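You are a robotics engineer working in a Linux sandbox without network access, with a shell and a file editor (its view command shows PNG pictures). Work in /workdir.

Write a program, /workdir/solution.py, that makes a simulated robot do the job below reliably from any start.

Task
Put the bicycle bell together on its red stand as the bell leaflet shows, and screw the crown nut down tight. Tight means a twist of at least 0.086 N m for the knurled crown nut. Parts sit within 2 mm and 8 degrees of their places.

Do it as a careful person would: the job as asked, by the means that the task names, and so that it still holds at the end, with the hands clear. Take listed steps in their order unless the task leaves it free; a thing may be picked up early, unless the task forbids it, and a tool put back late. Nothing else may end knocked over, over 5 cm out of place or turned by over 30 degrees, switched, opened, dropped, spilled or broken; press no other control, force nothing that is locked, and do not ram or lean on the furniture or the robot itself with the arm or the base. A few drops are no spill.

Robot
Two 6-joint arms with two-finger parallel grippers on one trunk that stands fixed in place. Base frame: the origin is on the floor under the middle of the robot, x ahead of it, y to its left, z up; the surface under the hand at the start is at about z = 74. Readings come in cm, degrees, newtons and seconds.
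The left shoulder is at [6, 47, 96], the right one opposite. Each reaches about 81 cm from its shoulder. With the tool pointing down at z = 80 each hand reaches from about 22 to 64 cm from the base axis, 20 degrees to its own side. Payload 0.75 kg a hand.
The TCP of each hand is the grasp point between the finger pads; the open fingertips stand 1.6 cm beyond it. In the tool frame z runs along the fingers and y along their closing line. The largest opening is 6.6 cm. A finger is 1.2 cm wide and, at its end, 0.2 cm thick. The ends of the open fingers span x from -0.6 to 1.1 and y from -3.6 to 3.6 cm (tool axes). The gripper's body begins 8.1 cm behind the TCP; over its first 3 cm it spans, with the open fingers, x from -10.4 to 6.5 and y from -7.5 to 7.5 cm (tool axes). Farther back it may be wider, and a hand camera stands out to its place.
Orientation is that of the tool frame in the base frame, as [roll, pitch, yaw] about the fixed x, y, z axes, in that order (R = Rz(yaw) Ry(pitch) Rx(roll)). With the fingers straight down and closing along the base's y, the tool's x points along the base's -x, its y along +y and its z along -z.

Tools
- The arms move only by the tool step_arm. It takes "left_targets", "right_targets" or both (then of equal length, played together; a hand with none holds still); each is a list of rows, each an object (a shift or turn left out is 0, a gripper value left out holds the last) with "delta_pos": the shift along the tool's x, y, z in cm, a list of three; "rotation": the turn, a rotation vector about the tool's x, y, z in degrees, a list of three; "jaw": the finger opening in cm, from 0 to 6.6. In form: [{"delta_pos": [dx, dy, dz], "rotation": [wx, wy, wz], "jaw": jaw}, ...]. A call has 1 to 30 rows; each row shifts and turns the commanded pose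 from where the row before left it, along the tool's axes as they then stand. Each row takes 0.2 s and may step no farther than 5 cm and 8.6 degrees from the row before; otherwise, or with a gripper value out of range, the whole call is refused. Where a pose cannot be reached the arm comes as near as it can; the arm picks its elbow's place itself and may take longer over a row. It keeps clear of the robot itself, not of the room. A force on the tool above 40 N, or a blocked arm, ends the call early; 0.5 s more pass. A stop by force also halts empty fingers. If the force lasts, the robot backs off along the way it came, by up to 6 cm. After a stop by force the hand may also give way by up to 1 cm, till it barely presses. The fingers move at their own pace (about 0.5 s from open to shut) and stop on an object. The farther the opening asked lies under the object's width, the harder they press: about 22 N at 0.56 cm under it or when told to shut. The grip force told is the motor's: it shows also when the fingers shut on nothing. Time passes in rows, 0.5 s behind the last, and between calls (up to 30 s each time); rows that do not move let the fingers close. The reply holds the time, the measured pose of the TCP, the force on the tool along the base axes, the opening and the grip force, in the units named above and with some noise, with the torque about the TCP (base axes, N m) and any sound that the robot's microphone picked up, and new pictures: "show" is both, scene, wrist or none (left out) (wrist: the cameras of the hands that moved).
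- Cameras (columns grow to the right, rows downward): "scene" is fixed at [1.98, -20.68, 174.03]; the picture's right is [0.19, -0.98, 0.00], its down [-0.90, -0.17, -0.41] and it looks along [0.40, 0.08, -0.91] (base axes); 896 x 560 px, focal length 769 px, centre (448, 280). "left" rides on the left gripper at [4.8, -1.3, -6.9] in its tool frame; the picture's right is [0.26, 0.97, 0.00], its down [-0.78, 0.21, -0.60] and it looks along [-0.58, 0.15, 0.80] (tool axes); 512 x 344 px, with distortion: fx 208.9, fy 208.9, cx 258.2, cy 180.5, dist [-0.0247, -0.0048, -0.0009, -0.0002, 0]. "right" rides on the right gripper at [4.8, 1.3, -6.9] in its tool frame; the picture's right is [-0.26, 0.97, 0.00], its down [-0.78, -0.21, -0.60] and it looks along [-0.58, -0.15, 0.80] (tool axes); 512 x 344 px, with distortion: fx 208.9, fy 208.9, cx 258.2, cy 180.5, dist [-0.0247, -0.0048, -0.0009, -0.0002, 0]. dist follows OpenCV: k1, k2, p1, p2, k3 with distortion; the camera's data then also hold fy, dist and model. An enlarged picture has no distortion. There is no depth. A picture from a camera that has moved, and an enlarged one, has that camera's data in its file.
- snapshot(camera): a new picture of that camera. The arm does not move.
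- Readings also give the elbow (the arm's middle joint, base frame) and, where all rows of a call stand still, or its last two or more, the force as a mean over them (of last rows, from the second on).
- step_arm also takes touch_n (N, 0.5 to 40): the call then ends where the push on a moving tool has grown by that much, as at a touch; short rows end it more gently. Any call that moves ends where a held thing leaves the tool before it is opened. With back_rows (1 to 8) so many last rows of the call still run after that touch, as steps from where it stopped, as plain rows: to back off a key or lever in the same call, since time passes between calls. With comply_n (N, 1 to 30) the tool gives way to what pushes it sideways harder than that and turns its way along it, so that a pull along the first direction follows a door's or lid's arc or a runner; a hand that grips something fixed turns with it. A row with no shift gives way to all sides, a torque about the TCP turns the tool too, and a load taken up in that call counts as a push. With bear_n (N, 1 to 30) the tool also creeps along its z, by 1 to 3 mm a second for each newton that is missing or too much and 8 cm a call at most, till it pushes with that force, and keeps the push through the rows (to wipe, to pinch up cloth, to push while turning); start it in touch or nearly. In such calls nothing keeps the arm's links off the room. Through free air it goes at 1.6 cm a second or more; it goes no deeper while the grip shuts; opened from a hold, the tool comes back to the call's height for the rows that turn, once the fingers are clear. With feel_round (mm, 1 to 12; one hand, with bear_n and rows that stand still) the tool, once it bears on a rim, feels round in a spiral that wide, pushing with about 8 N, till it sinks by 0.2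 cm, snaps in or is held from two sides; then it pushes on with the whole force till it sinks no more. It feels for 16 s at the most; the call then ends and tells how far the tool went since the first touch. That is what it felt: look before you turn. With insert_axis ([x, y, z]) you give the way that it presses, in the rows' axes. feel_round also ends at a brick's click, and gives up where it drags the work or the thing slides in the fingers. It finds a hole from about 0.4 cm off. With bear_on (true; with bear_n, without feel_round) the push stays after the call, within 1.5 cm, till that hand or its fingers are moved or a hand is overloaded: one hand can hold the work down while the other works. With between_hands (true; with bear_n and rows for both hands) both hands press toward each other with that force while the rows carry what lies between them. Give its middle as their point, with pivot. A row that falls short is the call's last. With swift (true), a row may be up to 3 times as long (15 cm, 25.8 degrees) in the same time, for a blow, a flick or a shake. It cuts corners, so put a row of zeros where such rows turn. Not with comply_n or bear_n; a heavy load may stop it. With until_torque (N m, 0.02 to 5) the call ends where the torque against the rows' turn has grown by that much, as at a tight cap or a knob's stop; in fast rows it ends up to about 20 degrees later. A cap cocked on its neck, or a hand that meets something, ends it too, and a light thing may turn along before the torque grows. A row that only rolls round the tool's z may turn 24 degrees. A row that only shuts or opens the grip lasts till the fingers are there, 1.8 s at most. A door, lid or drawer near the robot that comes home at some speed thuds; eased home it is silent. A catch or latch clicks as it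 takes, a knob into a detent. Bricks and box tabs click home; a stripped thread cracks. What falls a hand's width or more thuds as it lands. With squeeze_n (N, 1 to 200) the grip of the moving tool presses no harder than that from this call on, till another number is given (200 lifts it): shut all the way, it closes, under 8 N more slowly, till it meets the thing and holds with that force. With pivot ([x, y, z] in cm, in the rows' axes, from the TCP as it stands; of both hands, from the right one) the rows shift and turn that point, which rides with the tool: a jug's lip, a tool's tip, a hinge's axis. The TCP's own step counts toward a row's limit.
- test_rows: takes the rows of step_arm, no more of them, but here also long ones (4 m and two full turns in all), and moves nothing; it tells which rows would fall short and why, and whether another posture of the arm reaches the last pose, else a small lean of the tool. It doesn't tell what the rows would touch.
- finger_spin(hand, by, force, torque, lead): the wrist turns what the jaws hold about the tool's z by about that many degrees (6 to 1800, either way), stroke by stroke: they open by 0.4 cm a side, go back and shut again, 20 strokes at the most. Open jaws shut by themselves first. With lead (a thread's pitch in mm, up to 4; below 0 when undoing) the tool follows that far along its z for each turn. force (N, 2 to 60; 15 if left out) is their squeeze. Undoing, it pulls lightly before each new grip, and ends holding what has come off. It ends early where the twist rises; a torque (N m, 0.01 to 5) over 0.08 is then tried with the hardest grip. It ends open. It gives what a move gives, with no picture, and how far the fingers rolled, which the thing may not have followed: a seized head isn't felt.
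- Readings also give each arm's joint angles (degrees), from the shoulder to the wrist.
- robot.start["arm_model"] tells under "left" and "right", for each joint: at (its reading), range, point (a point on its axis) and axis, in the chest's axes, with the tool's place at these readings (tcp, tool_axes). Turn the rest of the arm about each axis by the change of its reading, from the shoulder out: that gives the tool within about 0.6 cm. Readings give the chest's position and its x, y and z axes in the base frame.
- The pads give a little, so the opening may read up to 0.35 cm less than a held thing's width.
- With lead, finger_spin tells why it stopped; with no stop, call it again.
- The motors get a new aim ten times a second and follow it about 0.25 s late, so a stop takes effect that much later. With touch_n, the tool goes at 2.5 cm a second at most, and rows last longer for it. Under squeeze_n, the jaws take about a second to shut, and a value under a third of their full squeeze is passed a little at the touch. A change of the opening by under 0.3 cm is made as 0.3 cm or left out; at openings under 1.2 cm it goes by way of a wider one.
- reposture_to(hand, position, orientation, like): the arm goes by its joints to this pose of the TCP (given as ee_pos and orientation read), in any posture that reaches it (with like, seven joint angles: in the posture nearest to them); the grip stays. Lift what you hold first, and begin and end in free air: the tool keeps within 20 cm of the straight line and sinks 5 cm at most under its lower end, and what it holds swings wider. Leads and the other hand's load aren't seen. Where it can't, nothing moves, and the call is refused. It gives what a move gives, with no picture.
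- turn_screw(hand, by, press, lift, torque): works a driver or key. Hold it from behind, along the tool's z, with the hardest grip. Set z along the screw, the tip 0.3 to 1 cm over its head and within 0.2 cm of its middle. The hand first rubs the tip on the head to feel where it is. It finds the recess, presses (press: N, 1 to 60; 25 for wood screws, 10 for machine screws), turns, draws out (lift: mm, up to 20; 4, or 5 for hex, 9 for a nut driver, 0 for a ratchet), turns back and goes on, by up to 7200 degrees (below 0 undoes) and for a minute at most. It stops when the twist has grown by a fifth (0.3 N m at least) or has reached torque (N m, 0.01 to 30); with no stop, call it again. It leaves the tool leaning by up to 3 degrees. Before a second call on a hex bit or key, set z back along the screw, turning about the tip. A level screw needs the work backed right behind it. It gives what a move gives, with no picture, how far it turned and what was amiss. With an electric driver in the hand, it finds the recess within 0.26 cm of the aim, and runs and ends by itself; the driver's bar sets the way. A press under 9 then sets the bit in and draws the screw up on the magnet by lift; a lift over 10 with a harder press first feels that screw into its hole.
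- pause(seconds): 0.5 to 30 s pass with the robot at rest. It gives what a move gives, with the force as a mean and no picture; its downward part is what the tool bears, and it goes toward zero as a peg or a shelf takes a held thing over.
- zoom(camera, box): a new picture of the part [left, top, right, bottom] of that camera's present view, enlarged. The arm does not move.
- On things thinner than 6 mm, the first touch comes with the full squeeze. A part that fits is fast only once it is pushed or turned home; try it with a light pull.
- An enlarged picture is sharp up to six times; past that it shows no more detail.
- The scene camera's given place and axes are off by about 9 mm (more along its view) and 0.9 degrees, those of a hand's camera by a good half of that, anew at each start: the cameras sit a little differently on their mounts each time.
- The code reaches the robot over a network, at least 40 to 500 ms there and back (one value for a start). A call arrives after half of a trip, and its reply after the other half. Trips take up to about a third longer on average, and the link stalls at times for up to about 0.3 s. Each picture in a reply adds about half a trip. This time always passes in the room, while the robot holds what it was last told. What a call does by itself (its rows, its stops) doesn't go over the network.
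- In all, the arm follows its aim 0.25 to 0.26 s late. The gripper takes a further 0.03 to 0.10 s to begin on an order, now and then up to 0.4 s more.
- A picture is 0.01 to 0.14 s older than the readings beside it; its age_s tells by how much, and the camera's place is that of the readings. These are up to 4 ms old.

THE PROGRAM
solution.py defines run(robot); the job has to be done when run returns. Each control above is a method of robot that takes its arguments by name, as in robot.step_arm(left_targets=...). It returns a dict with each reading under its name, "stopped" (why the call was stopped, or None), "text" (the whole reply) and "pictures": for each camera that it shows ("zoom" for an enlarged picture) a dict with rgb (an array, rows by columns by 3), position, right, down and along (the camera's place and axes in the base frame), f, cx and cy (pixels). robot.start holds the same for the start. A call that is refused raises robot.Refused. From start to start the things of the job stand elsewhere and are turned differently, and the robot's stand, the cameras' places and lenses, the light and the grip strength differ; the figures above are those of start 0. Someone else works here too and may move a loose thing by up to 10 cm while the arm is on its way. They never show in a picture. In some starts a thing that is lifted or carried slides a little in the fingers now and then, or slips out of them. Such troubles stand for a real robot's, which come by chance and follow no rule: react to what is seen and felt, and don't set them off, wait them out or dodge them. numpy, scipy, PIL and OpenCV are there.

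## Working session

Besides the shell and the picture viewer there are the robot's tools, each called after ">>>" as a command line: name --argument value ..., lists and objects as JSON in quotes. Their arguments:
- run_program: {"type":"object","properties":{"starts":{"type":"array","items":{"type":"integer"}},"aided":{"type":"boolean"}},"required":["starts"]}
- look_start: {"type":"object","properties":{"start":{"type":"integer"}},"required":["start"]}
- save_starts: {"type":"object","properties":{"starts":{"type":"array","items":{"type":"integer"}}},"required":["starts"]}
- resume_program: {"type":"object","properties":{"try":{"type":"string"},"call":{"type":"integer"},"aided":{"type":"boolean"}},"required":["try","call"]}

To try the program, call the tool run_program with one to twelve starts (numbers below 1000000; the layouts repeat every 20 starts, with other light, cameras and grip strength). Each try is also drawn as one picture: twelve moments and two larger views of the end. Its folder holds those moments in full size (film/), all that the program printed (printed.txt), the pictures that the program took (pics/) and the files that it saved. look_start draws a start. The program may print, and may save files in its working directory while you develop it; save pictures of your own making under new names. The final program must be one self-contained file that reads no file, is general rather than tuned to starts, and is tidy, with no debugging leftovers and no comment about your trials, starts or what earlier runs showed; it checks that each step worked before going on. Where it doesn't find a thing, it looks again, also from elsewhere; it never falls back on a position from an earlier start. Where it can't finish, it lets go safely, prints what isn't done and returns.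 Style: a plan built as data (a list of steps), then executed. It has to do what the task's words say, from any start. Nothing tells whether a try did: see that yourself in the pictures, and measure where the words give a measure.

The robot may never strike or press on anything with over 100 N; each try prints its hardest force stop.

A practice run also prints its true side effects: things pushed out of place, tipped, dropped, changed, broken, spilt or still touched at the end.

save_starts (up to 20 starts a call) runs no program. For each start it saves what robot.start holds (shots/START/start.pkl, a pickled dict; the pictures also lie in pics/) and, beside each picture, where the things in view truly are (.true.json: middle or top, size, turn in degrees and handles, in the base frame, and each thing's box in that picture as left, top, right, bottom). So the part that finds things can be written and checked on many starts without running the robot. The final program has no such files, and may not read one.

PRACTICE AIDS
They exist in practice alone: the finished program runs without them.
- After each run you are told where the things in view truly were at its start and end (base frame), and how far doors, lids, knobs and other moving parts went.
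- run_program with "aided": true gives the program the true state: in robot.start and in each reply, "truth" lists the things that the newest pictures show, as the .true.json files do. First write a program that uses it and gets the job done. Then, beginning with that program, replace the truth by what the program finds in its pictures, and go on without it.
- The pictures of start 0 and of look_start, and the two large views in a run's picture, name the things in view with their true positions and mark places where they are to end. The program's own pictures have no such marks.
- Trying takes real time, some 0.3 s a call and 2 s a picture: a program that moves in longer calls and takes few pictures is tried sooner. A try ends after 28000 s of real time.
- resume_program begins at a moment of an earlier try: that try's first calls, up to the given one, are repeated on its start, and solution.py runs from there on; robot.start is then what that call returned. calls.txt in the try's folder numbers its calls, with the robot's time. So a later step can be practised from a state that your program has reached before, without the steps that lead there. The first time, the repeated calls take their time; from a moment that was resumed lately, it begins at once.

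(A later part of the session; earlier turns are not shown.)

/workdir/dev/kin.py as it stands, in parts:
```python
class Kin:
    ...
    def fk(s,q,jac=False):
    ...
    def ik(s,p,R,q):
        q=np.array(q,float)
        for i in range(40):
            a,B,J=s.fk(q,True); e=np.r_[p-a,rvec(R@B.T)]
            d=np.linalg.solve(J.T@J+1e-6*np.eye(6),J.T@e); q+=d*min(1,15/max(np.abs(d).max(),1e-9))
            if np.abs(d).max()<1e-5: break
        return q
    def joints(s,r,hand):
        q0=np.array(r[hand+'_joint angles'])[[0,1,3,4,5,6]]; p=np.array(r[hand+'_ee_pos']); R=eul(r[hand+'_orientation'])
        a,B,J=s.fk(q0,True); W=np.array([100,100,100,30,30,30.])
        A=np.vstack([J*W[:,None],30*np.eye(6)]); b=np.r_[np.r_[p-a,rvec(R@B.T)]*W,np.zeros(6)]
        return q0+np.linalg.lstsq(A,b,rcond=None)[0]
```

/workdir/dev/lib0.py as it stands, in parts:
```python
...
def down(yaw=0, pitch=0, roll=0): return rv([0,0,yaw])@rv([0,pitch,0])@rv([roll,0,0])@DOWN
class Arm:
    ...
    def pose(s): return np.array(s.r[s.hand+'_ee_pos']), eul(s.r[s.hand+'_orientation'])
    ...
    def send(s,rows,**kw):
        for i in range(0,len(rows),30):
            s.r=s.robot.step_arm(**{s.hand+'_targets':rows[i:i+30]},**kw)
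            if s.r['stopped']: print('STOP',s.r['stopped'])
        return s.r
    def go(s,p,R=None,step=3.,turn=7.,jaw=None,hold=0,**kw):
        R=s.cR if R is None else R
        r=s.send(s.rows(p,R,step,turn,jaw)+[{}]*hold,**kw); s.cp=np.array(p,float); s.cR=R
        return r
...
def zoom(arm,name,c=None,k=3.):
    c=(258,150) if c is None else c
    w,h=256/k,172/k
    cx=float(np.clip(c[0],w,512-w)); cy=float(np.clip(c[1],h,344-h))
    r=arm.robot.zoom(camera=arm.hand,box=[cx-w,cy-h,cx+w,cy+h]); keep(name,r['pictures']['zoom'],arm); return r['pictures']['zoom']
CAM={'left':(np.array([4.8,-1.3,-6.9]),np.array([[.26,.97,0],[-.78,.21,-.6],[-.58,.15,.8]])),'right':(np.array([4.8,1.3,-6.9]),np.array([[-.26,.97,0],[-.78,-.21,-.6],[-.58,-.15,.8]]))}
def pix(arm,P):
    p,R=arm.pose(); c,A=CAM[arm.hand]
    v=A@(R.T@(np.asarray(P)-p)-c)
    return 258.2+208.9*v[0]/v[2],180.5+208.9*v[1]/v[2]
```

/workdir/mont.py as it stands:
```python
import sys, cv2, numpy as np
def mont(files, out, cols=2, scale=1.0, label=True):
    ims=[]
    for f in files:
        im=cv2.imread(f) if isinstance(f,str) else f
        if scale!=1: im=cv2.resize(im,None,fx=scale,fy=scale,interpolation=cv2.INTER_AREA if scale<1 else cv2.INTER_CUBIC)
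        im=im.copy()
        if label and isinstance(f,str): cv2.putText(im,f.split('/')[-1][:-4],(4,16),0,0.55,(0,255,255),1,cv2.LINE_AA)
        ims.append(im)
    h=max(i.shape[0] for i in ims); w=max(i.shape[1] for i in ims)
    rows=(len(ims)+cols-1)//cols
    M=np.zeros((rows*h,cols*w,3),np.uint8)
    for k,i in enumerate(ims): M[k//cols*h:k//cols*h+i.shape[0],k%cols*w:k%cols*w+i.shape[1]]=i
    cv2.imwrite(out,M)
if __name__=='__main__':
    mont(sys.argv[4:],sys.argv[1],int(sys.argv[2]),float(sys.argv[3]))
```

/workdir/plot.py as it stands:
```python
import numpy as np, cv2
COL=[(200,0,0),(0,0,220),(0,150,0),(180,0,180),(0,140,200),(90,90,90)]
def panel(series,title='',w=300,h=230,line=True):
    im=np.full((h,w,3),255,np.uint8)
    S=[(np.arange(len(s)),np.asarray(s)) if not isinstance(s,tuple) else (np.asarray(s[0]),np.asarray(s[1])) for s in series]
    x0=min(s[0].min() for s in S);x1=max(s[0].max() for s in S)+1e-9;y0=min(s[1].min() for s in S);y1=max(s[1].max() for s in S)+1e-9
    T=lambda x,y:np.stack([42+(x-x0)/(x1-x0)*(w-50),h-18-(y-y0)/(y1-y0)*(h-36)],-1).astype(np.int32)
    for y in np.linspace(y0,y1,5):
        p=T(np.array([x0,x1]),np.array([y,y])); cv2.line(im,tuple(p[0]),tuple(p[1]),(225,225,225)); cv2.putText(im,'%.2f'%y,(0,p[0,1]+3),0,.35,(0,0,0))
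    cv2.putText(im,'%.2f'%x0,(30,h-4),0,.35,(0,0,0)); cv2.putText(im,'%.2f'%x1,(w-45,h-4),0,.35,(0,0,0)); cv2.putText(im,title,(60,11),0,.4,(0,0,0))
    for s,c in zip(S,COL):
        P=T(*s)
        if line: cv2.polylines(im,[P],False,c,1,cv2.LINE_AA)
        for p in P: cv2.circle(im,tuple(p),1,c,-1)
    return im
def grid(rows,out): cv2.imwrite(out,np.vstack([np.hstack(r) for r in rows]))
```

>>> run_program --starts '[0]'

```text
start 0: the program ran to its end; ended at 248 s after 78 calls; force stops 0; side effects: none; picture: runs/006_start0/film.png
truly, at the start (base frame, cm): thumb lever middle [50.6, -33.3, 74.7], turned 52.0 degrees; return spring middle [45.7, -14.9, 75.2], turned -16.0 degrees; white gear middle [35.5, 7.5, 75.9], turned -90.0 degrees; brass pinion middle [35.5, 15.0, 76.0], turned -90.0 degrees; green rotor middle [43.5, 8.5, 76.2], turned -90.0 degrees; striker ring middle [43.8, 16.0, 75.9], turned -90.0 degrees; striker ring middle [50.6, 16.0, 75.9], turned -90.0 degrees; chrome dome middle [53.1, 0.6, 76.0], turned -5.0 degrees; knurled crown nut middle [51.4, 9.5, 75.5], turned -136.0 degrees; bell stand middle [44.0, -4.0, 79.7], turned -90.0 degrees; bell board middle [43.0, -4.0, 75.1], turned -90.0 degrees; folded orange t-shirt middle [72.5, 24.2, 77.1], turned -89.0 degrees
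truly, at the end (base frame, cm): thumb lever middle [50.6, -33.3, 74.7], turned 52.0 degrees; return spring middle [45.7, -14.9, 75.2], turned -16.0 degrees; white gear middle [35.5, 7.5, 75.9], turned -90.0 degrees; brass pinion middle [35.5, 15.0, 76.0], turned -90.0 degrees; green rotor middle [43.5, 8.5, 76.2], turned -90.0 degrees; striker ring middle [43.8, 16.0, 75.9], turned -90.0 degrees; striker ring middle [50.6, 16.0, 75.9], turned -90.0 degrees; chrome dome middle [53.1, 0.6, 76.0], turned -5.0 degrees; knurled crown nut middle [51.4, 9.5, 75.5], turned -136.0 degrees; bell stand middle [44.0, -4.0, 79.7], turned -90.0 degrees; bell board middle [43.0, -4.0, 75.1], turned -90.0 degrees; orange t-shirt middle [73.7, 1.5, 76.6], its own corners (two of the hem, then the upper outer ends) [[71.4, 7.0, 74.6], [76.1, 4.5, 74.2], [70.3, 0.6, 74.1], [88.3, 1.7, 74.7]], the middle of its top edge [77.5, -2.4, 74.2], 20% lying open; bell leaflet middle [70.0, -31.5, 87.3], turned -90.0 degrees; folded orange t-shirt middle [72.5, 24.2, 77.1], turned -89.0 degrees
[48.938 35.004 69.446 -0.746 65.621  4.14 ]
fast mean [ 0.107 -0.813 -0.117  0.246  0.159  0.146] sd [0.096 0.135 0.153 0.112 0.118 0.152] xyz sd [0.084 0.058 0.096] creep [ 0.013  0.325  0.067 -0.374 -0.047 -0.012]
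mid mean [ 0.102 -0.55  -0.401  0.308  0.257  0.146] sd [0.109 0.117 0.186 0.159 0.164 0.155] xyz sd [0.059 0.058 0.075] creep [-0.079  0.092  0.253 -0.169 -0.096 -0.052]
slow mean [ 0.167 -0.401 -0.255  0.171 -0.052  0.142] sd [0.075 0.236 0.223 0.141 0.222 0.102] xyz sd [0.048 0.05  0.179] creep [-0.02   0.032  0.153 -0.033 -0.001 -0.002]
ease mean [ 0.143 -0.1   -0.286  0.126 -0.305  0.254] sd [0.061 0.122 0.151 0.098 0.14  0.086] xyz sd [0.052 0.054 0.076] creep [-0.011  0.112  0.107 -0.187 -0.001  0.036]
osc mean [-0.023  1.156 -0.202 -0.017 -0.26   0.108] sd [0.068 0.245 0.25  0.109 0.166 0.134] xyz sd [0.076 0.081 0.227] creep [-0.007 -0.036 -0.04  -0.006 -0.02  -0.003]
osc2 mean [-0.021  1.452 -0.431 -0.007 -0.092  0.124] sd [0.096 0.184 0.282 0.115 0.215 0.147] xyz sd [0.098 0.084 0.191] creep [ 0.009 -0.006 -0.128 -0.    -0.     0.004]
neg mean [-0.138  2.821 -0.388 -0.227 -0.005 -0.045] sd [0.086 0.205 0.284 0.13  0.199 0.141] xyz sd [0.043 0.068 0.071] creep [ 0.022 -0.163 -0.133  0.033  0.072  0.053]
```

```bash
cd /workdir; cat > dev/e4.py <<'EOF'
def path(a,K,qs,**kw):
    rows=[]
    for q in qs:
        p,R=K.fk(q); rows+=a.rows(p,R,4.9,8.5); a.cp,a.cR=p,R
    return a.send(rows,**kw)
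def run(robot):
    a=Arm(robot,'right'); K=Kin(robot.start,'right')
    a.go([42,-6,90],down(45,-10))
    q0=K.ik(a.cp,a.cR,K.joints(a.r,'right')); print(q0)
    D=np.array([1.5,-4,-2.5,2.5,2.5,2.5])
    s=[1,1,.6,.35,.2,.1,.05,.02,0]
    def rep(tag,q): print(tag,(K.joints(a.r,'right')-q).round(2),(a.pose()[0]-a.cp).round(2))
    for i in range(10):
        path(a,K,[q0+D*x for x in s]); rep('same',q0)
    for i in range(8):
        a.r=robot.pause(seconds=1); rep('pause',q0)
    for i in range(8):
        a.go(a.cp); rep('zero',q0)
    for i in range(14):
        q=q0+i*0.03
        path(a,K,[q+D*x for x in s]); rep('ramp',q)
EOF
cat dev/lib0.py dev/kin.py dev/e4.py > solution.py
```

```text
(no output)
```

>>> run_program --starts '[0]'

```text
start 0: the program ran to its end; ended at 90 s after 41 calls; force stops 0; side effects: none; picture: runs/007_start0/film.png
truly, at the start (base frame, cm): thumb lever middle [50.6, -33.3, 74.7], turned 52.0 degrees; return spring middle [45.7, -14.9, 75.2], turned -16.0 degrees; white gear middle [35.5, 7.5, 75.9], turned -90.0 degrees; brass pinion middle [35.5, 15.0, 76.0], turned -90.0 degrees; green rotor middle [43.5, 8.5, 76.2], turned -90.0 degrees; striker ring middle [43.8, 16.0, 75.9], turned -90.0 degrees; striker ring middle [50.6, 16.0, 75.9], turned -90.0 degrees; chrome dome middle [53.1, 0.6, 76.0], turned -5.0 degrees; knurled crown nut middle [51.4, 9.5, 75.5], turned -136.0 degrees; bell stand middle [44.0, -4.0, 79.7], turned -90.0 degrees; bell board middle [43.0, -4.0, 75.1], turned -90.0 degrees; folded orange t-shirt middle [72.5, 24.2, 77.1], turned -89.0 degrees
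truly, at the end (base frame, cm): thumb lever middle [50.6, -33.3, 74.7], turned 52.0 degrees; return spring middle [45.7, -14.9, 75.2], turned -16.0 degrees; white gear middle [35.5, 7.5, 75.9], turned -90.0 degrees; brass pinion middle [35.5, 15.0, 76.0], turned -90.0 degrees; green rotor middle [43.5, 8.5, 76.2], turned -90.0 degrees; striker ring middle [43.8, 16.0, 75.9], turned -90.0 degrees; striker ring middle [50.6, 16.0, 75.9], turned -90.0 degrees; chrome dome middle [53.1, 0.6, 76.0], turned -5.0 degrees; knurled crown nut middle [51.4, 9.5, 75.5], turned -136.0 degrees; bell stand middle [44.0, -4.0, 79.7], turned -90.0 degrees; bell board middle [43.0, -4.0, 75.1], turned -90.0 degrees; orange t-shirt middle [73.7, 1.5, 76.6], its own corners (two of the hem, then the upper outer ends) [[71.4, 7.0, 74.6], [76.1, 4.5, 74.2], [70.3, 0.6, 74.1], [88.3, 1.7, 74.7]], the middle of its top edge [77.5, -2.4, 74.2], 20% lying open; bell leaflet middle [70.0, -31.5, 87.3], turned -90.0 degrees; folded orange t-shirt middle [72.5, 24.2, 77.1], turned -89.0 degrees
[48.938 35.004 69.446 -0.746 65.621  4.14 ]
same [ 0.14 -0.78  0.23  0.11 -0.22  0.22] [-0.09  0.15  0.62]
same [ 0.11 -0.67 -0.21  0.24 -0.07 -0.02] [0.   0.28 0.76]
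same [-0.01 -0.4  -0.    0.23 -0.15  0.03] [0.03 0.12 0.39]
same [ 0.06 -0.68 -0.24  0.15  0.08  0.32] [0.03 0.18 0.78]
same [ 0.09 -0.38 -0.47  0.13  0.18  0.04] [0.05 0.23 0.62]
same [ 0.08 -0.38 -0.64  0.13  0.29  0.24] [0.07 0.26 0.71]
same [ 0.03 -0.27 -0.19  0.21 -0.06 -0.15] [0.03 0.18 0.37]
same [ 0.05 -0.48 -0.47  0.14  0.28  0.17] [0.05 0.2  0.71]
same [ 0.01 -0.26 -0.3   0.22 -0.07  0.14] [0.08 0.21 0.42]
same [ 0.14 -0.19 -0.79  0.22  0.24  0.25] [0.06 0.37 0.61]
pause [ 0.13 -0.2  -0.71  0.22  0.25  0.24] [0.05 0.34 0.58]
pause [ 0.11 -0.17 -0.68  0.16  0.23  0.24] [0.07 0.3  0.53]
pause [ 0.09 -0.11 -0.69  0.16  0.26  0.24] [0.07 0.28 0.48]
pause [ 0.11 -0.09 -0.57  0.17  0.15  0.24] [0.04 0.27 0.4 ]
pause [ 0.09 -0.06 -0.56  0.18  0.17  0.23] [0.04 0.26 0.36]
pause [ 0.08 -0.03 -0.57  0.14  0.18  0.24] [0.05 0.24 0.35]
pause [ 0.07 -0.01 -0.56  0.14  0.2   0.23] [0.05 0.23 0.32]
pause [ 0.08  0.02 -0.54  0.14  0.19  0.23] [0.04 0.22 0.28]
zero [ 0.08  0.02 -0.54  0.14  0.18  0.23] [0.04 0.22 0.27]
zero [ 0.08  0.04 -0.53  0.14  0.17  0.23] [0.04 0.22 0.25]
zero [ 0.06  0.03 -0.48  0.13  0.14  0.23] [0.05 0.21 0.23]
zero [ 0.04  0.07 -0.52  0.13  0.13  0.22] [0.08 0.2  0.22]
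zero [ 0.03  0.08 -0.51  0.13  0.16  0.22] [0.08 0.19 0.21]
zero [ 0.03  0.1  -0.51  0.13  0.15  0.22] [0.08 0.19 0.19]
zero [ 0.03  0.1  -0.51  0.14  0.15  0.26] [0.08 0.19 0.18]
zero [ 0.03  0.11 -0.51  0.14  0.14  0.26] [0.08 0.19 0.17]
ramp [ 0.12 -0.05 -0.86  0.05  0.37  0.07] [0.1  0.31 0.52]
ramp [ 0.1  -0.03 -0.61  0.27  0.22  0.15] [0.01 0.29 0.36]
ramp [ 0.2  -0.42 -0.45  0.1   0.    0.26] [0.01 0.35 0.65]
ramp [ 0.09 -0.18 -0.57  0.05 -0.    0.09] [0.13 0.29 0.49]
ramp [ 0.05 -0.11 -0.79  0.05  0.26  0.3 ] [0.16 0.27 0.54]
ramp [ 0.12 -0.36 -0.63 -0.04  0.22  0.38] [0.1  0.27 0.7 ]
ramp [-0.01  0.07 -0.74  0.26  0.28 -0.11] [0.11 0.25 0.33]
ramp [ 0.17 -0.33 -0.59  0.02  0.16  0.25] [0.05 0.31 0.64]
ramp [ 0.08 -0.21 -0.69 -0.02  0.13  0.2 ] [0.16 0.28 0.58]
ramp [ 0.01  0.03 -0.94 -0.03  0.38  0.3 ] [0.2  0.24 0.48]
ramp [-0.07  0.04 -0.86  0.05  0.36  0.17] [0.23 0.19 0.42]
ramp [-0.03 -0.15 -0.7   0.2   0.23  0.34] [0.16 0.23 0.52]
ramp [ 0.07 -0.22 -0.73 -0.04  0.31  0.36] [0.15 0.24 0.61]
ramp [ 0.01 -0.15 -0.98  0.14  0.46  0.27] [0.19 0.29 0.66]
```

```bash
cd /workdir; cat $(ls -d runs/* | tail -1)/printed.txt
```

```text
[48.938 35.004 69.446 -0.746 65.621  4.14 ]
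same [ 0.14 -0.78  0.23  0.11 -0.22  0.22] [-0.09  0.15  0.62]
same [ 0.11 -0.67 -0.21  0.24 -0.07 -0.02] [0.   0.28 0.76]
same [-0.01 -0.4  -0.    0.23 -0.15  0.03] [0.03 0.12 0.39]
same [ 0.06 -0.68 -0.24  0.15  0.08  0.32] [0.03 0.18 0.78]
same [ 0.09 -0.38 -0.47  0.13  0.18  0.04] [0.05 0.23 0.62]
same [ 0.08 -0.38 -0.64  0.13  0.29  0.24] [0.07 0.26 0.71]
same [ 0.03 -0.27 -0.19  0.21 -0.06 -0.15] [0.03 0.18 0.37]
same [ 0.05 -0.48 -0.47  0.14  0.28  0.17] [0.05 0.2  0.71]
same [ 0.01 -0.26 -0.3   0.22 -0.07  0.14] [0.08 0.21 0.42]
same [ 0.14 -0.19 -0.79  0.22  0.24  0.25] [0.06 0.37 0.61]
pause [ 0.13 -0.2  -0.71  0.22  0.25  0.24] [0.05 0.34 0.58]
pause [ 0.11 -0.17 -0.68  0.16  0.23  0.24] [0.07 0.3  0.53]
pause [ 0.09 -0.11 -0.69  0.16  0.26  0.24] [0.07 0.28 0.48]
pause [ 0.11 -0.09 -0.57  0.17  0.15  0.24] [0.04 0.27 0.4 ]
pause [ 0.09 -0.06 -0.56  0.18  0.17  0.23] [0.04 0.26 0.36]
pause [ 0.08 -0.03 -0.57  0.14  0.18  0.24] [0.05 0.24 0.35]
pause [ 0.07 -0.01 -0.56  0.14  0.2   0.23] [0.05 0.23 0.32]
pause [ 0.08  0.02 -0.54  0.14  0.19  0.23] [0.04 0.22 0.28]
zero [ 0.08  0.02 -0.54  0.14  0.18  0.23] [0.04 0.22 0.27]
zero [ 0.08  0.04 -0.53  0.14  0.17  0.23] [0.04 0.22 0.25]
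zero [ 0.06  0.03 -0.48  0.13  0.14  0.23] [0.05 0.21 0.23]
zero [ 0.04  0.07 -0.52  0.13  0.13  0.22] [0.08 0.2  0.22]
zero [ 0.03  0.08 -0.51  0.13  0.16  0.22] [0.08 0.19 0.21]
zero [ 0.03  0.1  -0.51  0.13  0.15  0.22] [0.08 0.19 0.19]
zero [ 0.03  0.1  -0.51  0.14  0.15  0.26] [0.08 0.19 0.18]
zero [ 0.03  0.11 -0.51  0.14  0.14  0.26] [0.08 0.19 0.17]
ramp [ 0.12 -0.05 -0.86  0.05  0.37  0.07] [0.1  0.31 0.52]
ramp [ 0.1  -0.03 -0.61  0.27  0.22  0.15] [0.01 0.29 0.36]
ramp [ 0.2  -0.42 -0.45  0.1   0.    0.26] [0.01 0.35 0.65]
ramp [ 0.09 -0.18 -0.57  0.05 -0.    0.09] [0.13 0.29 0.49]
ramp [ 0.05 -0.11 -0.79  0.05  0.26  0.3 ] [0.16 0.27 0.54]
ramp [ 0.12 -0.36 -0.63 -0.04  0.22  0.38] [0.1  0.27 0.7 ]
ramp [-0.01  0.07 -0.74  0.26  0.28 -0.11] [0.11 0.25 0.33]
ramp [ 0.17 -0.33 -0.59  0.02  0.16  0.25] [0.05 0.31 0.64]
ramp [ 0.08 -0.21 -0.69 -0.02  0.13  0.2 ] [0.16 0.28 0.58]
ramp [ 0.01  0.03 -0.94 -0.03  0.38  0.3 ] [0.2  0.24 0.48]
ramp [-0.07  0.04 -0.86  0.05  0.36  0.17] [0.23 0.19 0.42]
ramp [-0.03 -0.15 -0.7   0.2   0.23  0.34] [0.16 0.23 0.52]
ramp [ 0.07 -0.22 -0.73 -0.04  0.31  0.36] [0.15 0.24 0.61]
ramp [ 0.01 -0.15 -0.98  0.14  0.46  0.27] [0.19 0.29 0.66]
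```

```bash
cd /workdir; cat > dev/e5.py <<'EOF'
def run(robot):
    a=Arm(robot,'right'); K=Kin(robot.start,'right')
    a.go([42,-6,90],down(45,-10))
    q0=K.ik(a.cp,a.cR,K.joints(a.r,'right')); print(q0)
    q=q0.copy(); q[1]-=.6
    a.go(*K.fk(q))
    for i in range(3): a.r=robot.pause(seconds=10); print('settle',K.joints(a.r,'right')-q)
    L=[]
    for j,u in enumerate([.06,.35,.1,.1,.1]):
        qb=q[j]
        for e in [1,2,3,4,5,3,1,-1,-2,-3,-4,-2,0]:
            q[j]=qb+e*u
            a.go(*K.fk(q)); L.append((j,q.copy(),{k:v for k,v in a.r.items() if k not in ('pictures','text')}))
            for i in range(3):
                a.r=robot.pause(seconds=1.5); L.append((j,q.copy(),{k:v for k,v in a.r.items() if k not in ('pictures','text')}))
    pickle.dump(L,open('sys.pkl','wb'))
EOF
cat dev/lib0.py dev/kin.py dev/e5.py > solution.py
cat > an3.py <<'EOF'
exec(open('dev/lib0.py').read()); exec(open('dev/kin.py').read())
import sys
from plot import *
st=pickle.load(open('shots/0/start.pkl','rb')); K=Kin(st,'right')
L=pickle.load(open(sys.argv[1]+'/sys.pkl','rb'))
J_=np.array([l[0] for l in L]); qc=np.array([l[1] for l in L]); q=np.array([K.joints(l[2],'right') for l in L]); P=np.array([l[2]['right_ee_pos'] for l in L])
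rows=[]
for j in range(5):
    m=J_==j; J=K.fk(q[m][0],True)[2][:3,j]; d=(P[m]-P[m][0]); qq=d@J/(J@J)
    res=d-np.outer(qq,J)
    rows.append([panel([qc[m,j],q[m,j][0]+qq],'joint %d'%j,800,200),panel(list(res.T),'res',500,200)])
grid(rows,'pics/a.png')
EOF
```

```text
(no output)
```

>>> run_program --starts '[0]'

```text
start 0: the program ran to its end; ended at 534 s after 265 calls; force stops 0; side effects: none; picture: runs/008_start0/film.png
truly, at the start (base frame, cm): thumb lever middle [50.6, -33.3, 74.7], turned 52.0 degrees; return spring middle [45.7, -14.9, 75.2], turned -16.0 degrees; white gear middle [35.5, 7.5, 75.9], turned -90.0 degrees; brass pinion middle [35.5, 15.0, 76.0], turned -90.0 degrees; green rotor middle [43.5, 8.5, 76.2], turned -90.0 degrees; striker ring middle [43.8, 16.0, 75.9], turned -90.0 degrees; striker ring middle [50.6, 16.0, 75.9], turned -90.0 degrees; chrome dome middle [53.1, 0.6, 76.0], turned -5.0 degrees; knurled crown nut middle [51.4, 9.5, 75.5], turned -136.0 degrees; bell stand middle [44.0, -4.0, 79.7], turned -90.0 degrees; bell board middle [43.0, -4.0, 75.1], turned -90.0 degrees; folded orange t-shirt middle [72.5, 24.2, 77.1], turned -89.0 degrees
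truly, at the end (base frame, cm): thumb lever middle [50.6, -33.3, 74.7], turned 52.0 degrees; return spring middle [45.7, -14.9, 75.2], turned -16.0 degrees; white gear middle [35.5, 7.5, 75.9], turned -90.0 degrees; brass pinion middle [35.5, 15.0, 76.0], turned -90.0 degrees; green rotor middle [43.5, 8.5, 76.2], turned -90.0 degrees; striker ring middle [43.8, 16.0, 75.9], turned -90.0 degrees; striker ring middle [50.6, 16.0, 75.9], turned -90.0 degrees; chrome dome middle [53.1, 0.6, 76.0], turned -5.0 degrees; knurled crown nut middle [51.4, 9.5, 75.5], turned -136.0 degrees; bell stand middle [44.0, -4.0, 79.7], turned -90.0 degrees; bell board middle [43.0, -4.0, 75.1], turned -90.0 degrees; orange t-shirt middle [73.7, 1.5, 76.6], its own corners (two of the hem, then the upper outer ends) [[71.4, 7.0, 74.6], [76.1, 4.5, 74.2], [70.3, 0.6, 74.1], [88.3, 1.7, 74.7]], the middle of its top edge [77.5, -2.4, 74.2], 20% lying open; bell leaflet middle [70.0, -31.5, 87.3], turned -90.0 degrees; folded orange t-shirt middle [72.5, 24.2, 77.1], turned -89.0 degrees
[48.938 35.004 69.446 -0.746 65.621  4.14 ]
settle [-0.125  0.687 -0.694  0.127  0.564 -0.061]
settle [-0.144  0.691 -0.692  0.118  0.462 -0.069]
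settle [-0.137  0.729 -0.707  0.068  0.435 -0.056]
```

```bash
cd /workdir; python3 an3.py $(ls -d runs/* | tail -1)
```

```text
(no output)
```

View /workdir/pics/a.png

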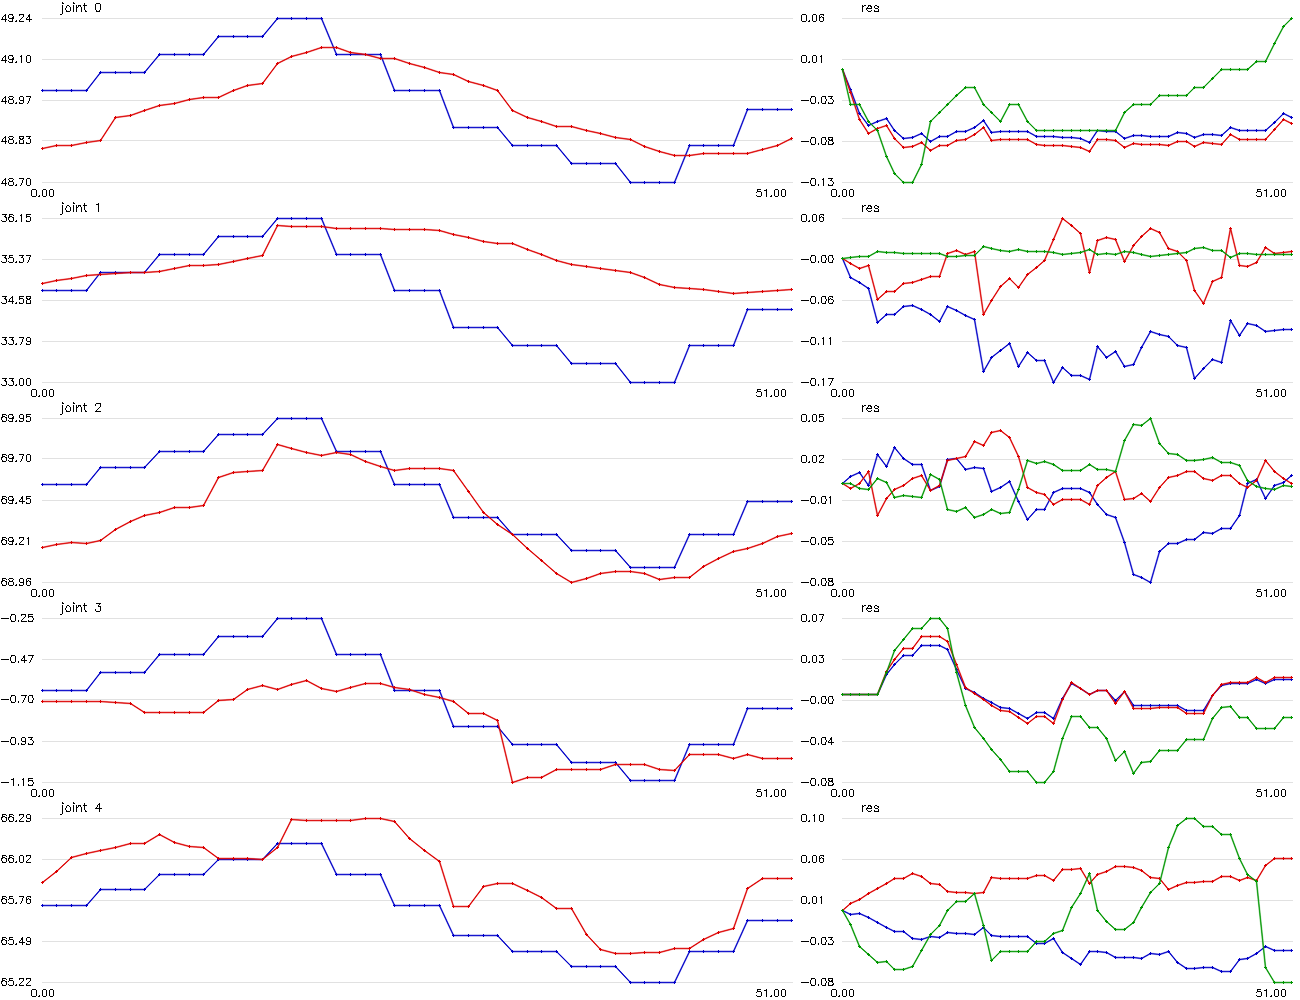

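```bash
cd /workdir; cat > an4.py <<'EOF'
exec(open('dev/lib0.py').read()); exec(open('dev/kin.py').read())
import sys
from plot import *
st=pickle.load(open('shots/0/start.pkl','rb')); K=Kin(st,'right')
L=pickle.load(open(sys.argv[1]+'/sys.pkl','rb'))
J_=np.array([l[0] for l in L]); qc=np.array([l[1] for l in L]); q=np.array([K.joints(l[2],'right') for l in L]); P=np.array([l[2]['right_ee_pos'] for l in L])
qr=np.array([l[2]['right_joint angles'] for l in L])[:,[0,1,3,4,5,6]]
F=np.array([l[2].get('right_mean force',l[2]['right_contact_force']) for l in L])
tau=np.array([K.fk(qq,True)[2][:3].T@f*.01*57.3 for qq,f in zip(q,F)])
PL=np.array([l[2]['left_ee_pos'] for l in L])
rows=[[panel([q[:,j]-qc[:,j],qr[:,j]-qc[:,j]],'err %d'%j,800,170),panel([tau[:,j]],'tau',800,170)] for j in range(6)]
rows.append([panel(list((PL-PL[0]).T),'left',800,170),panel(list(np.array([l[2].get('left_mean force',[0,0,0]) for l in L]).T),'left F',800,170)])
grid(rows,'pics/a.png')
EOF
python3 an4.py $(ls -d runs/* | tail -1)
```

```text
(no output)
```

View /workdir/pics/a.png

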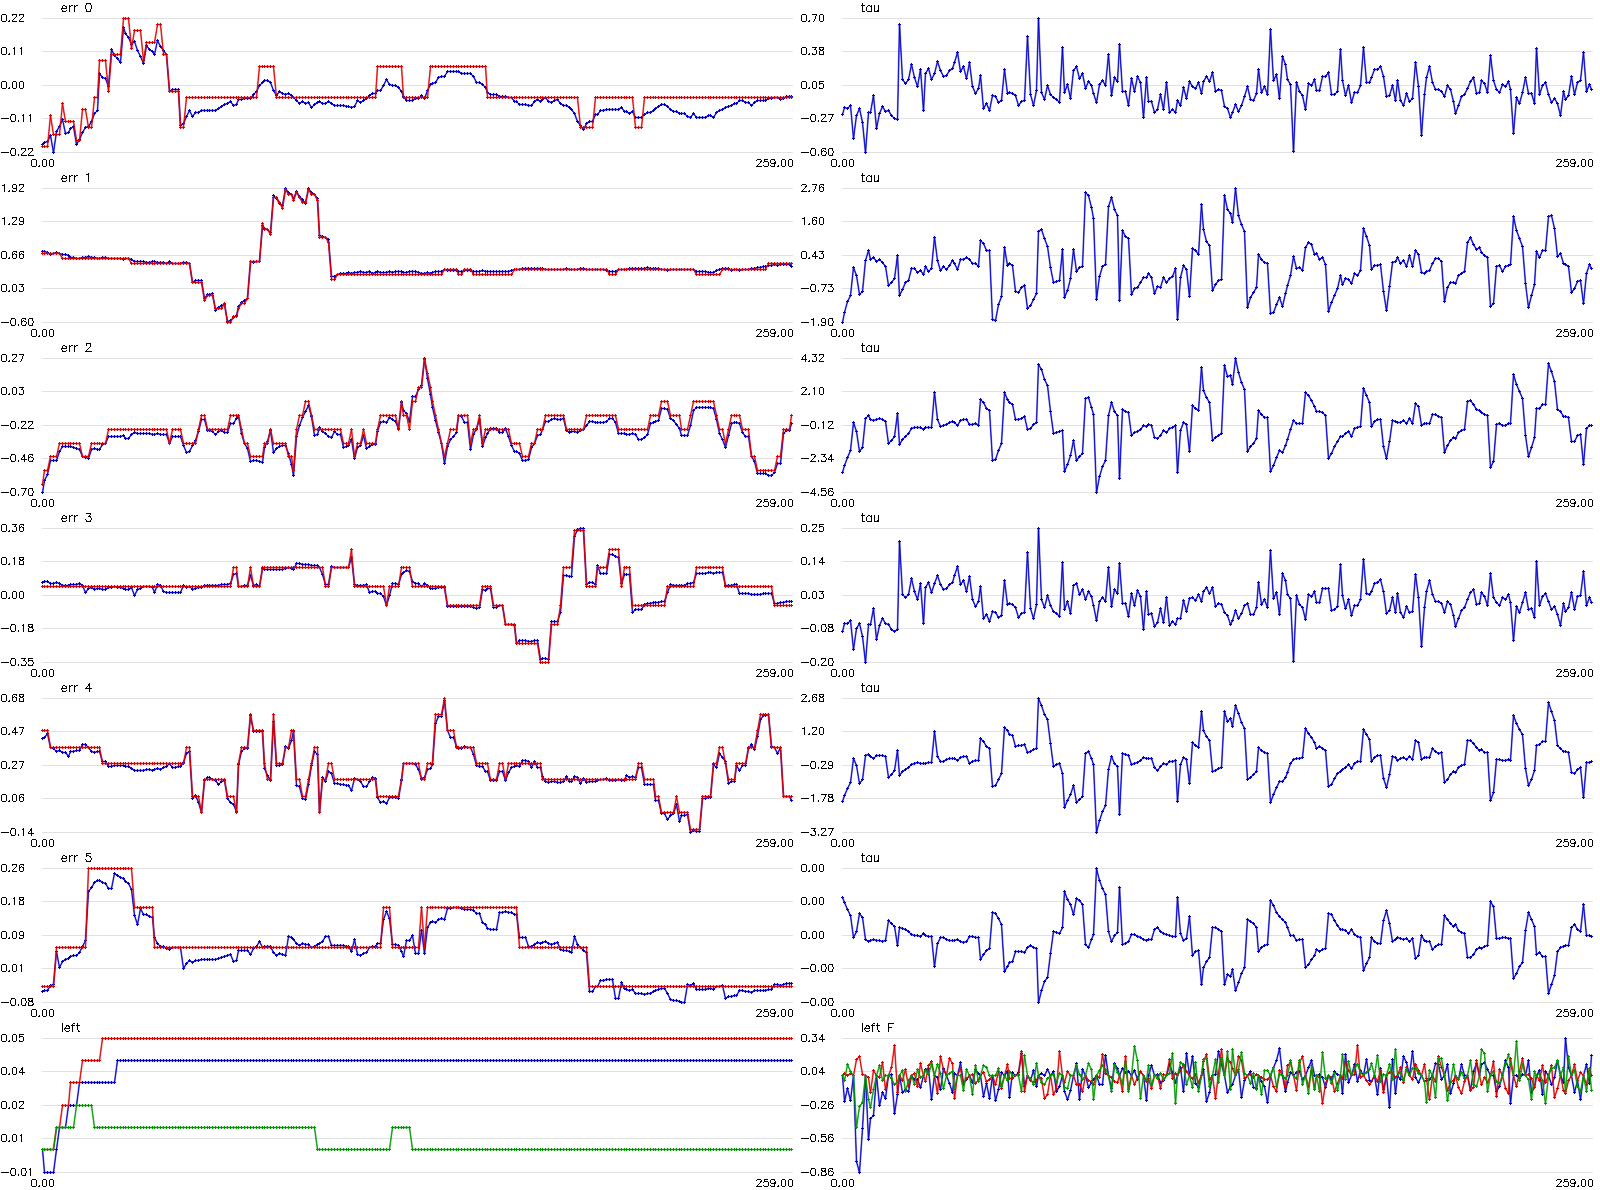

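```bash
cd /workdir
cat > dev/e6.py <<'EOF'
def path(a,K,goal,jaw=None,**kw):
    q=a.q; rows=[]
    p0,R0=K.fk(q); p1,R1=K.fk(goal)
    n=int(max(np.linalg.norm(p1-p0)/2.5,np.abs(goal-q).sum()/9,np.abs(goal-q).max()/5))+1
    for k in range(1,n+1):
        p,R=K.fk(q+(goal-q)*k/n); rows+=a.rows(p,R,4.9,8.5,jaw); a.cp,a.cR=p,R
    a.q=goal
    return a.send(rows+[{},{}],**kw)
def solve(a,K,p,R):
    sh=K.pt[1]; side=1 if a.hand=='left' else -1
    az=np.degrees(np.arctan2(-side*(p[1]-sh[1]),p[0]-sh[0]))
    for q6 in (0,90,-90):
        q=K.ik(p,R,[az,35,60,0,70,q6]); b,B=K.fk(q)
        if np.linalg.norm(b-p)<.01 and np.all(q>K.range[:,0]+4) and np.all(q<K.range[:,1]-4) and q[2]>22 and abs(q[3])<100 and q[4]>12: return q
def view(a,K,name,P,yaw,pitch,roll,dist,zooms,jaw=None):
    R=down(yaw,pitch,roll); c=CAM[a.hand][0]; ray=np.array([0,0,2.5])-c; ray/=np.linalg.norm(ray)
    p=np.array(P)-R@(c+ray*dist); q=solve(a,K,p,R)
    if q is None: print('no',name); return
    up=solve(a,K,a.cp+[0,0,max(0,92-a.cp[2])],a.cR) if a.cp[2]<90 else None
    if up is not None: path(a,K,up)
    up=solve(a,K,p+[0,0,max(0,92-p[2])],R) if p[2]<90 else None
    if up is not None: path(a,K,up)
    path(a,K,q,jaw); print(name,q)
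    for k in zooms: zoom(a,name+'_%g'%k,pix(a,P),k)
def setup(robot):
    A={};Ks={}
    for h,s in (('left',1),('right',-1)):
        a=A[h]=Arm(robot,h); K=Ks[h]=Kin(robot.start,h); a.q=K.joints(a.r,h)
        a.park=solve(a,K,np.array([32,s*36,100.]),down(-s*20)); path(a,K,a.park)
    return A,Ks
def truth(robot):
    T={}
    for t in robot.start['truth']: T.setdefault(t['name'],[]).append(np.array(t['centre']))
    return T
EOF
cat > dev/e7.py <<'EOF'
def run(robot):
    A,Ks=setup(robot); T=truth(robot); S=T['bell stand'][0]+[0,0,2]
    for h,s in (('left',-1),('right',1)):
        a,K=A[h],Ks[h]
        for i,(yaw,pitch,roll,d) in enumerate([(45,-15,0,17),(0,-15,15,17),(90,-15,-15,17),(135,15,-15,17),(-45,15,15,17),(45,-40,0,16),(45,0,0,25),(45,0,25,17),(45,0,-25,17),(170,25,-10,17),(-100,25,10,17),(20,-35,0,22)]):
            view(a,K,'%s%02d'%(h[0],i),S,s*yaw,pitch,s*roll,d,[1.5,4])
        path(a,K,a.park)
EOF
cat dev/lib0.py dev/kin.py dev/e6.py dev/e7.py > solution.py
```

```text
(no output)
```

>>> run_program --starts '[13,3,18]' --aided true

```text
start 13: the program ran to its end; ended at 235 s after 105 calls; force stops 0; side effects: none; picture: runs/009_start13/film.png
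truly, at the start (base frame, cm): thumb lever middle [33.0, -22.4, 75.6], turned -177.0 degrees; return spring middle [28.9, -0.2, 75.2], turned -128.0 degrees; white gear middle [30.5, 12.5, 75.9], turned -90.0 degrees; brass pinion middle [30.5, 20.0, 76.0], turned -90.0 degrees; green rotor middle [38.5, 13.5, 76.2], turned -90.0 degrees; striker ring middle [38.8, 21.0, 75.9], turned -90.0 degrees; striker ring middle [45.6, 21.0, 75.9], turned -90.0 degrees; chrome dome middle [45.6, -19.0, 76.0], turned -109.0 degrees; knurled crown nut middle [48.8, -5.0, 75.5], turned 161.0 degrees; bell stand middle [39.0, 1.0, 79.7], turned -90.0 degrees; bell board middle [38.0, 1.0, 75.1], turned -90.0 degrees; bell leaflet middle [65.0, -26.5, 87.3], turned -90.0 degrees
truly, at the end (base frame, cm): thumb lever middle [33.0, -22.4, 75.6], turned -177.0 degrees; return spring middle [28.9, -0.2, 75.2], turned -128.0 degrees; white gear middle [30.5, 12.5, 75.9], turned -90.0 degrees; brass pinion middle [30.5, 20.0, 76.0], turned -90.0 degrees; green rotor middle [38.5, 13.5, 76.2], turned -90.0 degrees; striker ring middle [38.8, 21.0, 75.9], turned -90.0 degrees; striker ring middle [45.6, 21.0, 75.9], turned -90.0 degrees; chrome dome middle [45.6, -19.0, 76.0], turned -109.0 degrees; knurled crown nut middle [48.8, -5.0, 75.5], turned 161.0 degrees; cage nut middle [49.0, -51.5, 76.1], turned -90.0 degrees; cage nut middle [49.0, -58.0, 76.1], turned -90.0 degrees; dust shield middle [55.5, -51.5, 75.9], turned -90.0 degrees; bell leaflet middle [65.0, -26.5, 87.3], turned -90.0 degrees; dust shield middle [55.5, -58.0, 75.9], turned -90.0 degrees; worn pulley middle [50.0, -65.5, 76.1], turned -90.0 degrees; bell stand middle [39.0, 1.0, 79.7], turned -90.0 degrees
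l00 [57.288 27.777 85.116 -3.961 52.54  14.245]
l01 [59.622 26.376 89.016 -6.912 44.288 61.665]
l02 [ 55.45   23.753  94.246  -6.216  41.495 -28.696]
l03 [ 60.656  32.739  75.824 -20.637  62.02  -68.118]
l04 [50.661 32.296 75.815 15.672 56.058 90.611]
no l05
l06 [57.511 31.171 62.109  0.013 86.759 12.459]
l07 [42.867 40.387 64.089 25.597 77.842 -8.187]
l08 [ 67.35   52.437  42.783 -23.062  94.484  22.461]
l09 [ 61.19   29.877  82.001 -25.293  52.422 -98.262]
l10 [ 54.039  27.214  86.039   2.363  39.955 154.756]
l11 [ 74.387  20.422 103.272 -43.15   42.916  83.269]
r00 [58.557 30.9   79.767 -4.242 54.847 15.51 ]
r01 [60.832 29.442 83.791 -7.236 46.57  62.833]
r02 [ 56.874  26.57   89.515  -6.714  43.54  -27.145]
r03 [ 61.75   36.318  69.523 -20.33   64.939 -68.085]
r04 [52.077 35.467 70.258 14.825 58.003 92.92 ]
r05 [ 61.541  23.381 108.899 -50.085  13.793  62.034]
r06 [58.683 35.522 54.654  0.012 89.864 13.635]
r07 [44.411 43.7   57.999 25.437 79.698 -5.582]
r08 [ 68.086  61.384  25.386 -23.45  102.545  19.777]
r09 [ 62.303  33.212  76.217 -24.834  55.087 -98.375]
r10 [ 55.435  30.177  80.996   1.32   41.994 156.833]
r11 [ 75.085  23.459  98.221 -41.812  44.805  81.934]

start 3: the program ran to its end; ended at 200 s after 99 calls; force stops 0; side effects: none; picture: runs/009_start3/film.png
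truly, at the start (base frame, cm): thumb lever middle [48.8, 6.9, 75.6], turned 120.0 degrees; return spring middle [26.8, 6.9, 75.2], turned -1.0 degrees; white gear middle [30.5, 17.5, 75.9], turned -90.0 degrees; brass pinion middle [30.5, 25.0, 76.0], turned -90.0 degrees; green rotor middle [38.5, 18.5, 76.2], turned -90.0 degrees; striker ring middle [38.8, 26.0, 75.9], turned -90.0 degrees; striker ring middle [45.6, 26.0, 75.9], turned -90.0 degrees; chrome dome middle [38.6, -17.7, 76.0], turned -110.0 degrees; knurled crown nut middle [31.1, 0.7, 75.5], turned 13.0 degrees; bell stand middle [39.0, 6.0, 79.7], turned -90.0 degrees; bell board middle [38.0, 6.0, 75.1], turned -90.0 degrees; bell leaflet middle [65.0, -21.5, 87.3], turned -90.0 degrees; folded orange t-shirt middle [67.5, 34.2, 77.1], turned -89.0 degrees; folded orange t-shirt middle [68.0, 34.8, 75.0], turned -91.0 degrees; orange t-shirt middle [68.7, 11.5, 76.6], its own corners (two of the hem, then the upper outer ends) [[66.4, 17.0, 74.6], [71.1, 14.5, 74.2], [65.3, 10.6, 74.1], [83.3, 11.7, 74.7]], the middle of its top edge [72.5, 7.6, 74.2], 20% lying open
truly, at the end (base frame, cm): thumb lever middle [48.8, 6.9, 75.6], turned 120.0 degrees; return spring middle [26.8, 6.9, 75.2], turned -1.0 degrees; white gear middle [30.5, 17.5, 75.9], turned -90.0 degrees; brass pinion middle [30.5, 25.0, 76.0], turned -90.0 degrees; green rotor middle [38.5, 18.5, 76.2], turned -90.0 degrees; striker ring middle [38.8, 26.0, 75.9], turned -90.0 degrees; striker ring middle [45.6, 26.0, 75.9], turned -90.0 degrees; chrome dome middle [38.6, -17.7, 76.0], turned -110.0 degrees; knurled crown nut middle [31.1, 0.7, 75.5], turned 13.0 degrees; cage nut middle [49.0, -46.5, 76.1], turned -90.0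 degrees; cage nut middle [49.0, -53.0, 76.1], turned -90.0 degrees; dust shield middle [55.5, -46.5, 75.9], turned -90.0 degrees; dust shield middle [55.5, -53.0, 75.9], turned -90.0 degrees; worn pulley middle [50.0, -60.5, 76.1], turned -90.0 degrees; bell stand middle [39.0, 6.0, 79.7], turned -90.0 degrees; bell leaflet middle [65.0, -21.5, 87.3], turned -90.0 degrees
l00 [53.658 20.683 96.819 -3.009 47.736 10.346]
l01 [ 56.116  19.301 100.624  -5.655  39.438  57.79 ]
l02 [ 51.387  17.23  104.778  -4.432  37.171 -33.629]
l03 [ 57.56   24.83   89.281 -21.344  55.806 -68.937]
l04 [46.681 25.307 87.68  17.85  52.457 84.49 ]
no l05
l06 [54.188 22.127 76.825  0.006 81.083  9.142]
l07 [ 38.643  33.583  76.28   25.803  74.73  -14.329]
l08 [ 65.244  40.113  65.869 -23.49   83.778  24.811]
l09 [ 58.02   22.317  94.679 -26.292  46.558 -98.747]
l10 [ 50.077  20.431  97.205   5.634  35.824 148.456]
l11 [ 72.231  13.066 114.927 -46.493  38.634  86.012]
r00 [61.376 39.789 63.978 -4.728 61.939 18.034]
r01 [63.509 38.042 68.587 -7.698 53.447 64.976]
r02 [ 60.005  34.292  76.094  -7.517  49.555 -24.178]
r03 [ 64.171  47.258  49.49  -19.533  74.298 -69.001]
r04 [55.252 45.079 52.803 12.807 64.884 98.495]
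r05 [ 64.635  29.812  97.232 -41.089  19.165  54.729]
no r06
r07 [47.933 55.161 36.269 24.993 87.509  2.01 ]
no r08
r09 [ 64.75   42.902  58.748 -23.558  63.148 -99.576]
r10 [ 58.515  38.608  66.102  -0.681  48.444 161.02 ]
r11 [ 76.619  31.542  84.241 -38.526  50.179  78.175]

start 18: the program ran to its end; ended at 191 s after 92 calls; force stops 0; side effects: none; picture: runs/009_start18/film.png
truly, at the start (base frame, cm): thumb lever middle [51.2, -30.6, 75.6], turned -171.0 degrees; return spring middle [46.6, -10.7, 75.2], turned 149.0 degrees; white gear middle [30.5, 2.5, 75.9], turned -90.0 degrees; brass pinion middle [30.5, 10.0, 76.0], turned -90.0 degrees; green rotor middle [38.5, 3.5, 76.2], turned -90.0 degrees; striker ring middle [38.8, 11.0, 75.9], turned -90.0 degrees; striker ring middle [45.6, 11.0, 75.9], turned -90.0 degrees; chrome dome middle [27.7, -3.8, 76.0], turned 98.0 degrees; bell stand middle [39.0, -9.0, 79.7], turned -90.0 degrees; bell board middle [38.0, -9.0, 75.1], turned -90.0 degrees; bell leaflet middle [65.0, -36.5, 87.3], turned -90.0 degrees; folded orange t-shirt middle [67.5, 19.2, 77.1], turned -89.0 degrees; orange t-shirt middle [68.7, -3.5, 76.6], its own corners (two of the hem, then the upper outer ends) [[66.4, 2.0, 74.6], [71.1, -0.5, 74.2], [65.3, -4.4, 74.1], [83.3, -3.3, 74.7]], the middle of its top edge [72.5, -7.4, 74.2], 20% lying open; folded orange t-shirt middle [68.0, 19.8, 75.0], turned -91.0 degrees
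truly, at the end (base frame, cm): thumb lever middle [51.2, -30.6, 75.6], turned -171.0 degrees; return spring middle [46.6, -10.7, 75.2], turned 149.0 degrees; white gear middle [30.5, 2.5, 75.9], turned -90.0 degrees; brass pinion middle [30.5, 10.0, 76.0], turned -90.0 degrees; green rotor middle [38.5, 3.5, 76.2], turned -90.0 degrees; striker ring middle [38.8, 11.0, 75.9], turned -90.0 degrees; striker ring middle [45.6, 11.0, 75.9], turned -90.0 degrees; chrome dome middle [27.7, -3.8, 76.0], turned 98.0 degrees; knurled crown nut middle [50.2, -6.7, 75.5], turned -42.0 degrees; bell stand middle [39.0, -9.0, 79.7], turned -90.0 degrees; bell leaflet middle [65.0, -36.5, 87.3], turned -90.0 degrees; bell board middle [38.0, -9.0, 75.1], turned -90.0 degrees; cage nut middle [49.0, -61.5, 76.1], turned -90.0 degrees; dust shield middle [55.5, -61.5, 75.9], turned -90.0 degrees; cage nut middle [49.0, -68.0, 76.1], turned -90.0 degrees
l00 [62.865 46.546 51.545 -4.909 67.718 19.113]
l01 [64.927 44.347 57.06  -7.799 58.807 65.767]
l02 [ 61.64   39.711  66.362  -7.767  54.036 -22.953]
l03 [ 65.448  58.311  28.321 -19.091  84.268 -71.181]
l04 [ 56.97   53.562  36.794  11.631  71.88  102.006]
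l05 [ 66.22   34.058  89.391 -36.897  22.775  51.219]
no l06
no l07
no l08
l09 [  66.04    50.844   43.873  -22.703   70.025 -101.267]
l10 [ 60.165  44.933  54.528  -1.556  53.726 162.957]
l11 [ 77.414  36.986  74.509 -36.621  54.022  75.589]
r00 [ 51.12   16.786 103.021  -2.214  45.345   7.418]
r01 [ 53.655  15.371 106.839  -4.51   36.991  54.716]
r02 [ 48.519  13.623 110.393  -2.875  35.024 -37.493]
r03 [ 55.395  20.575  96.252 -21.676  52.571 -69.961]
r04 [43.98  21.606 93.771 19.191 50.99  80.54 ]
no r05
r06 [51.891 17.39  84.121  0.007 78.538  6.837]
r07 [ 35.827  30.174  82.28   25.779  73.555 -17.963]
r08 [ 63.797  34.517  76.002 -24.027  79.084  25.377]
r09 [ 55.796  18.191 101.333 -26.711  43.429 -99.642]
r10 [ 47.347  16.75  103.049   8.113  33.978 143.834]
r11 [ 70.654   8.758 121.426 -48.508  36.264  87.295]
```

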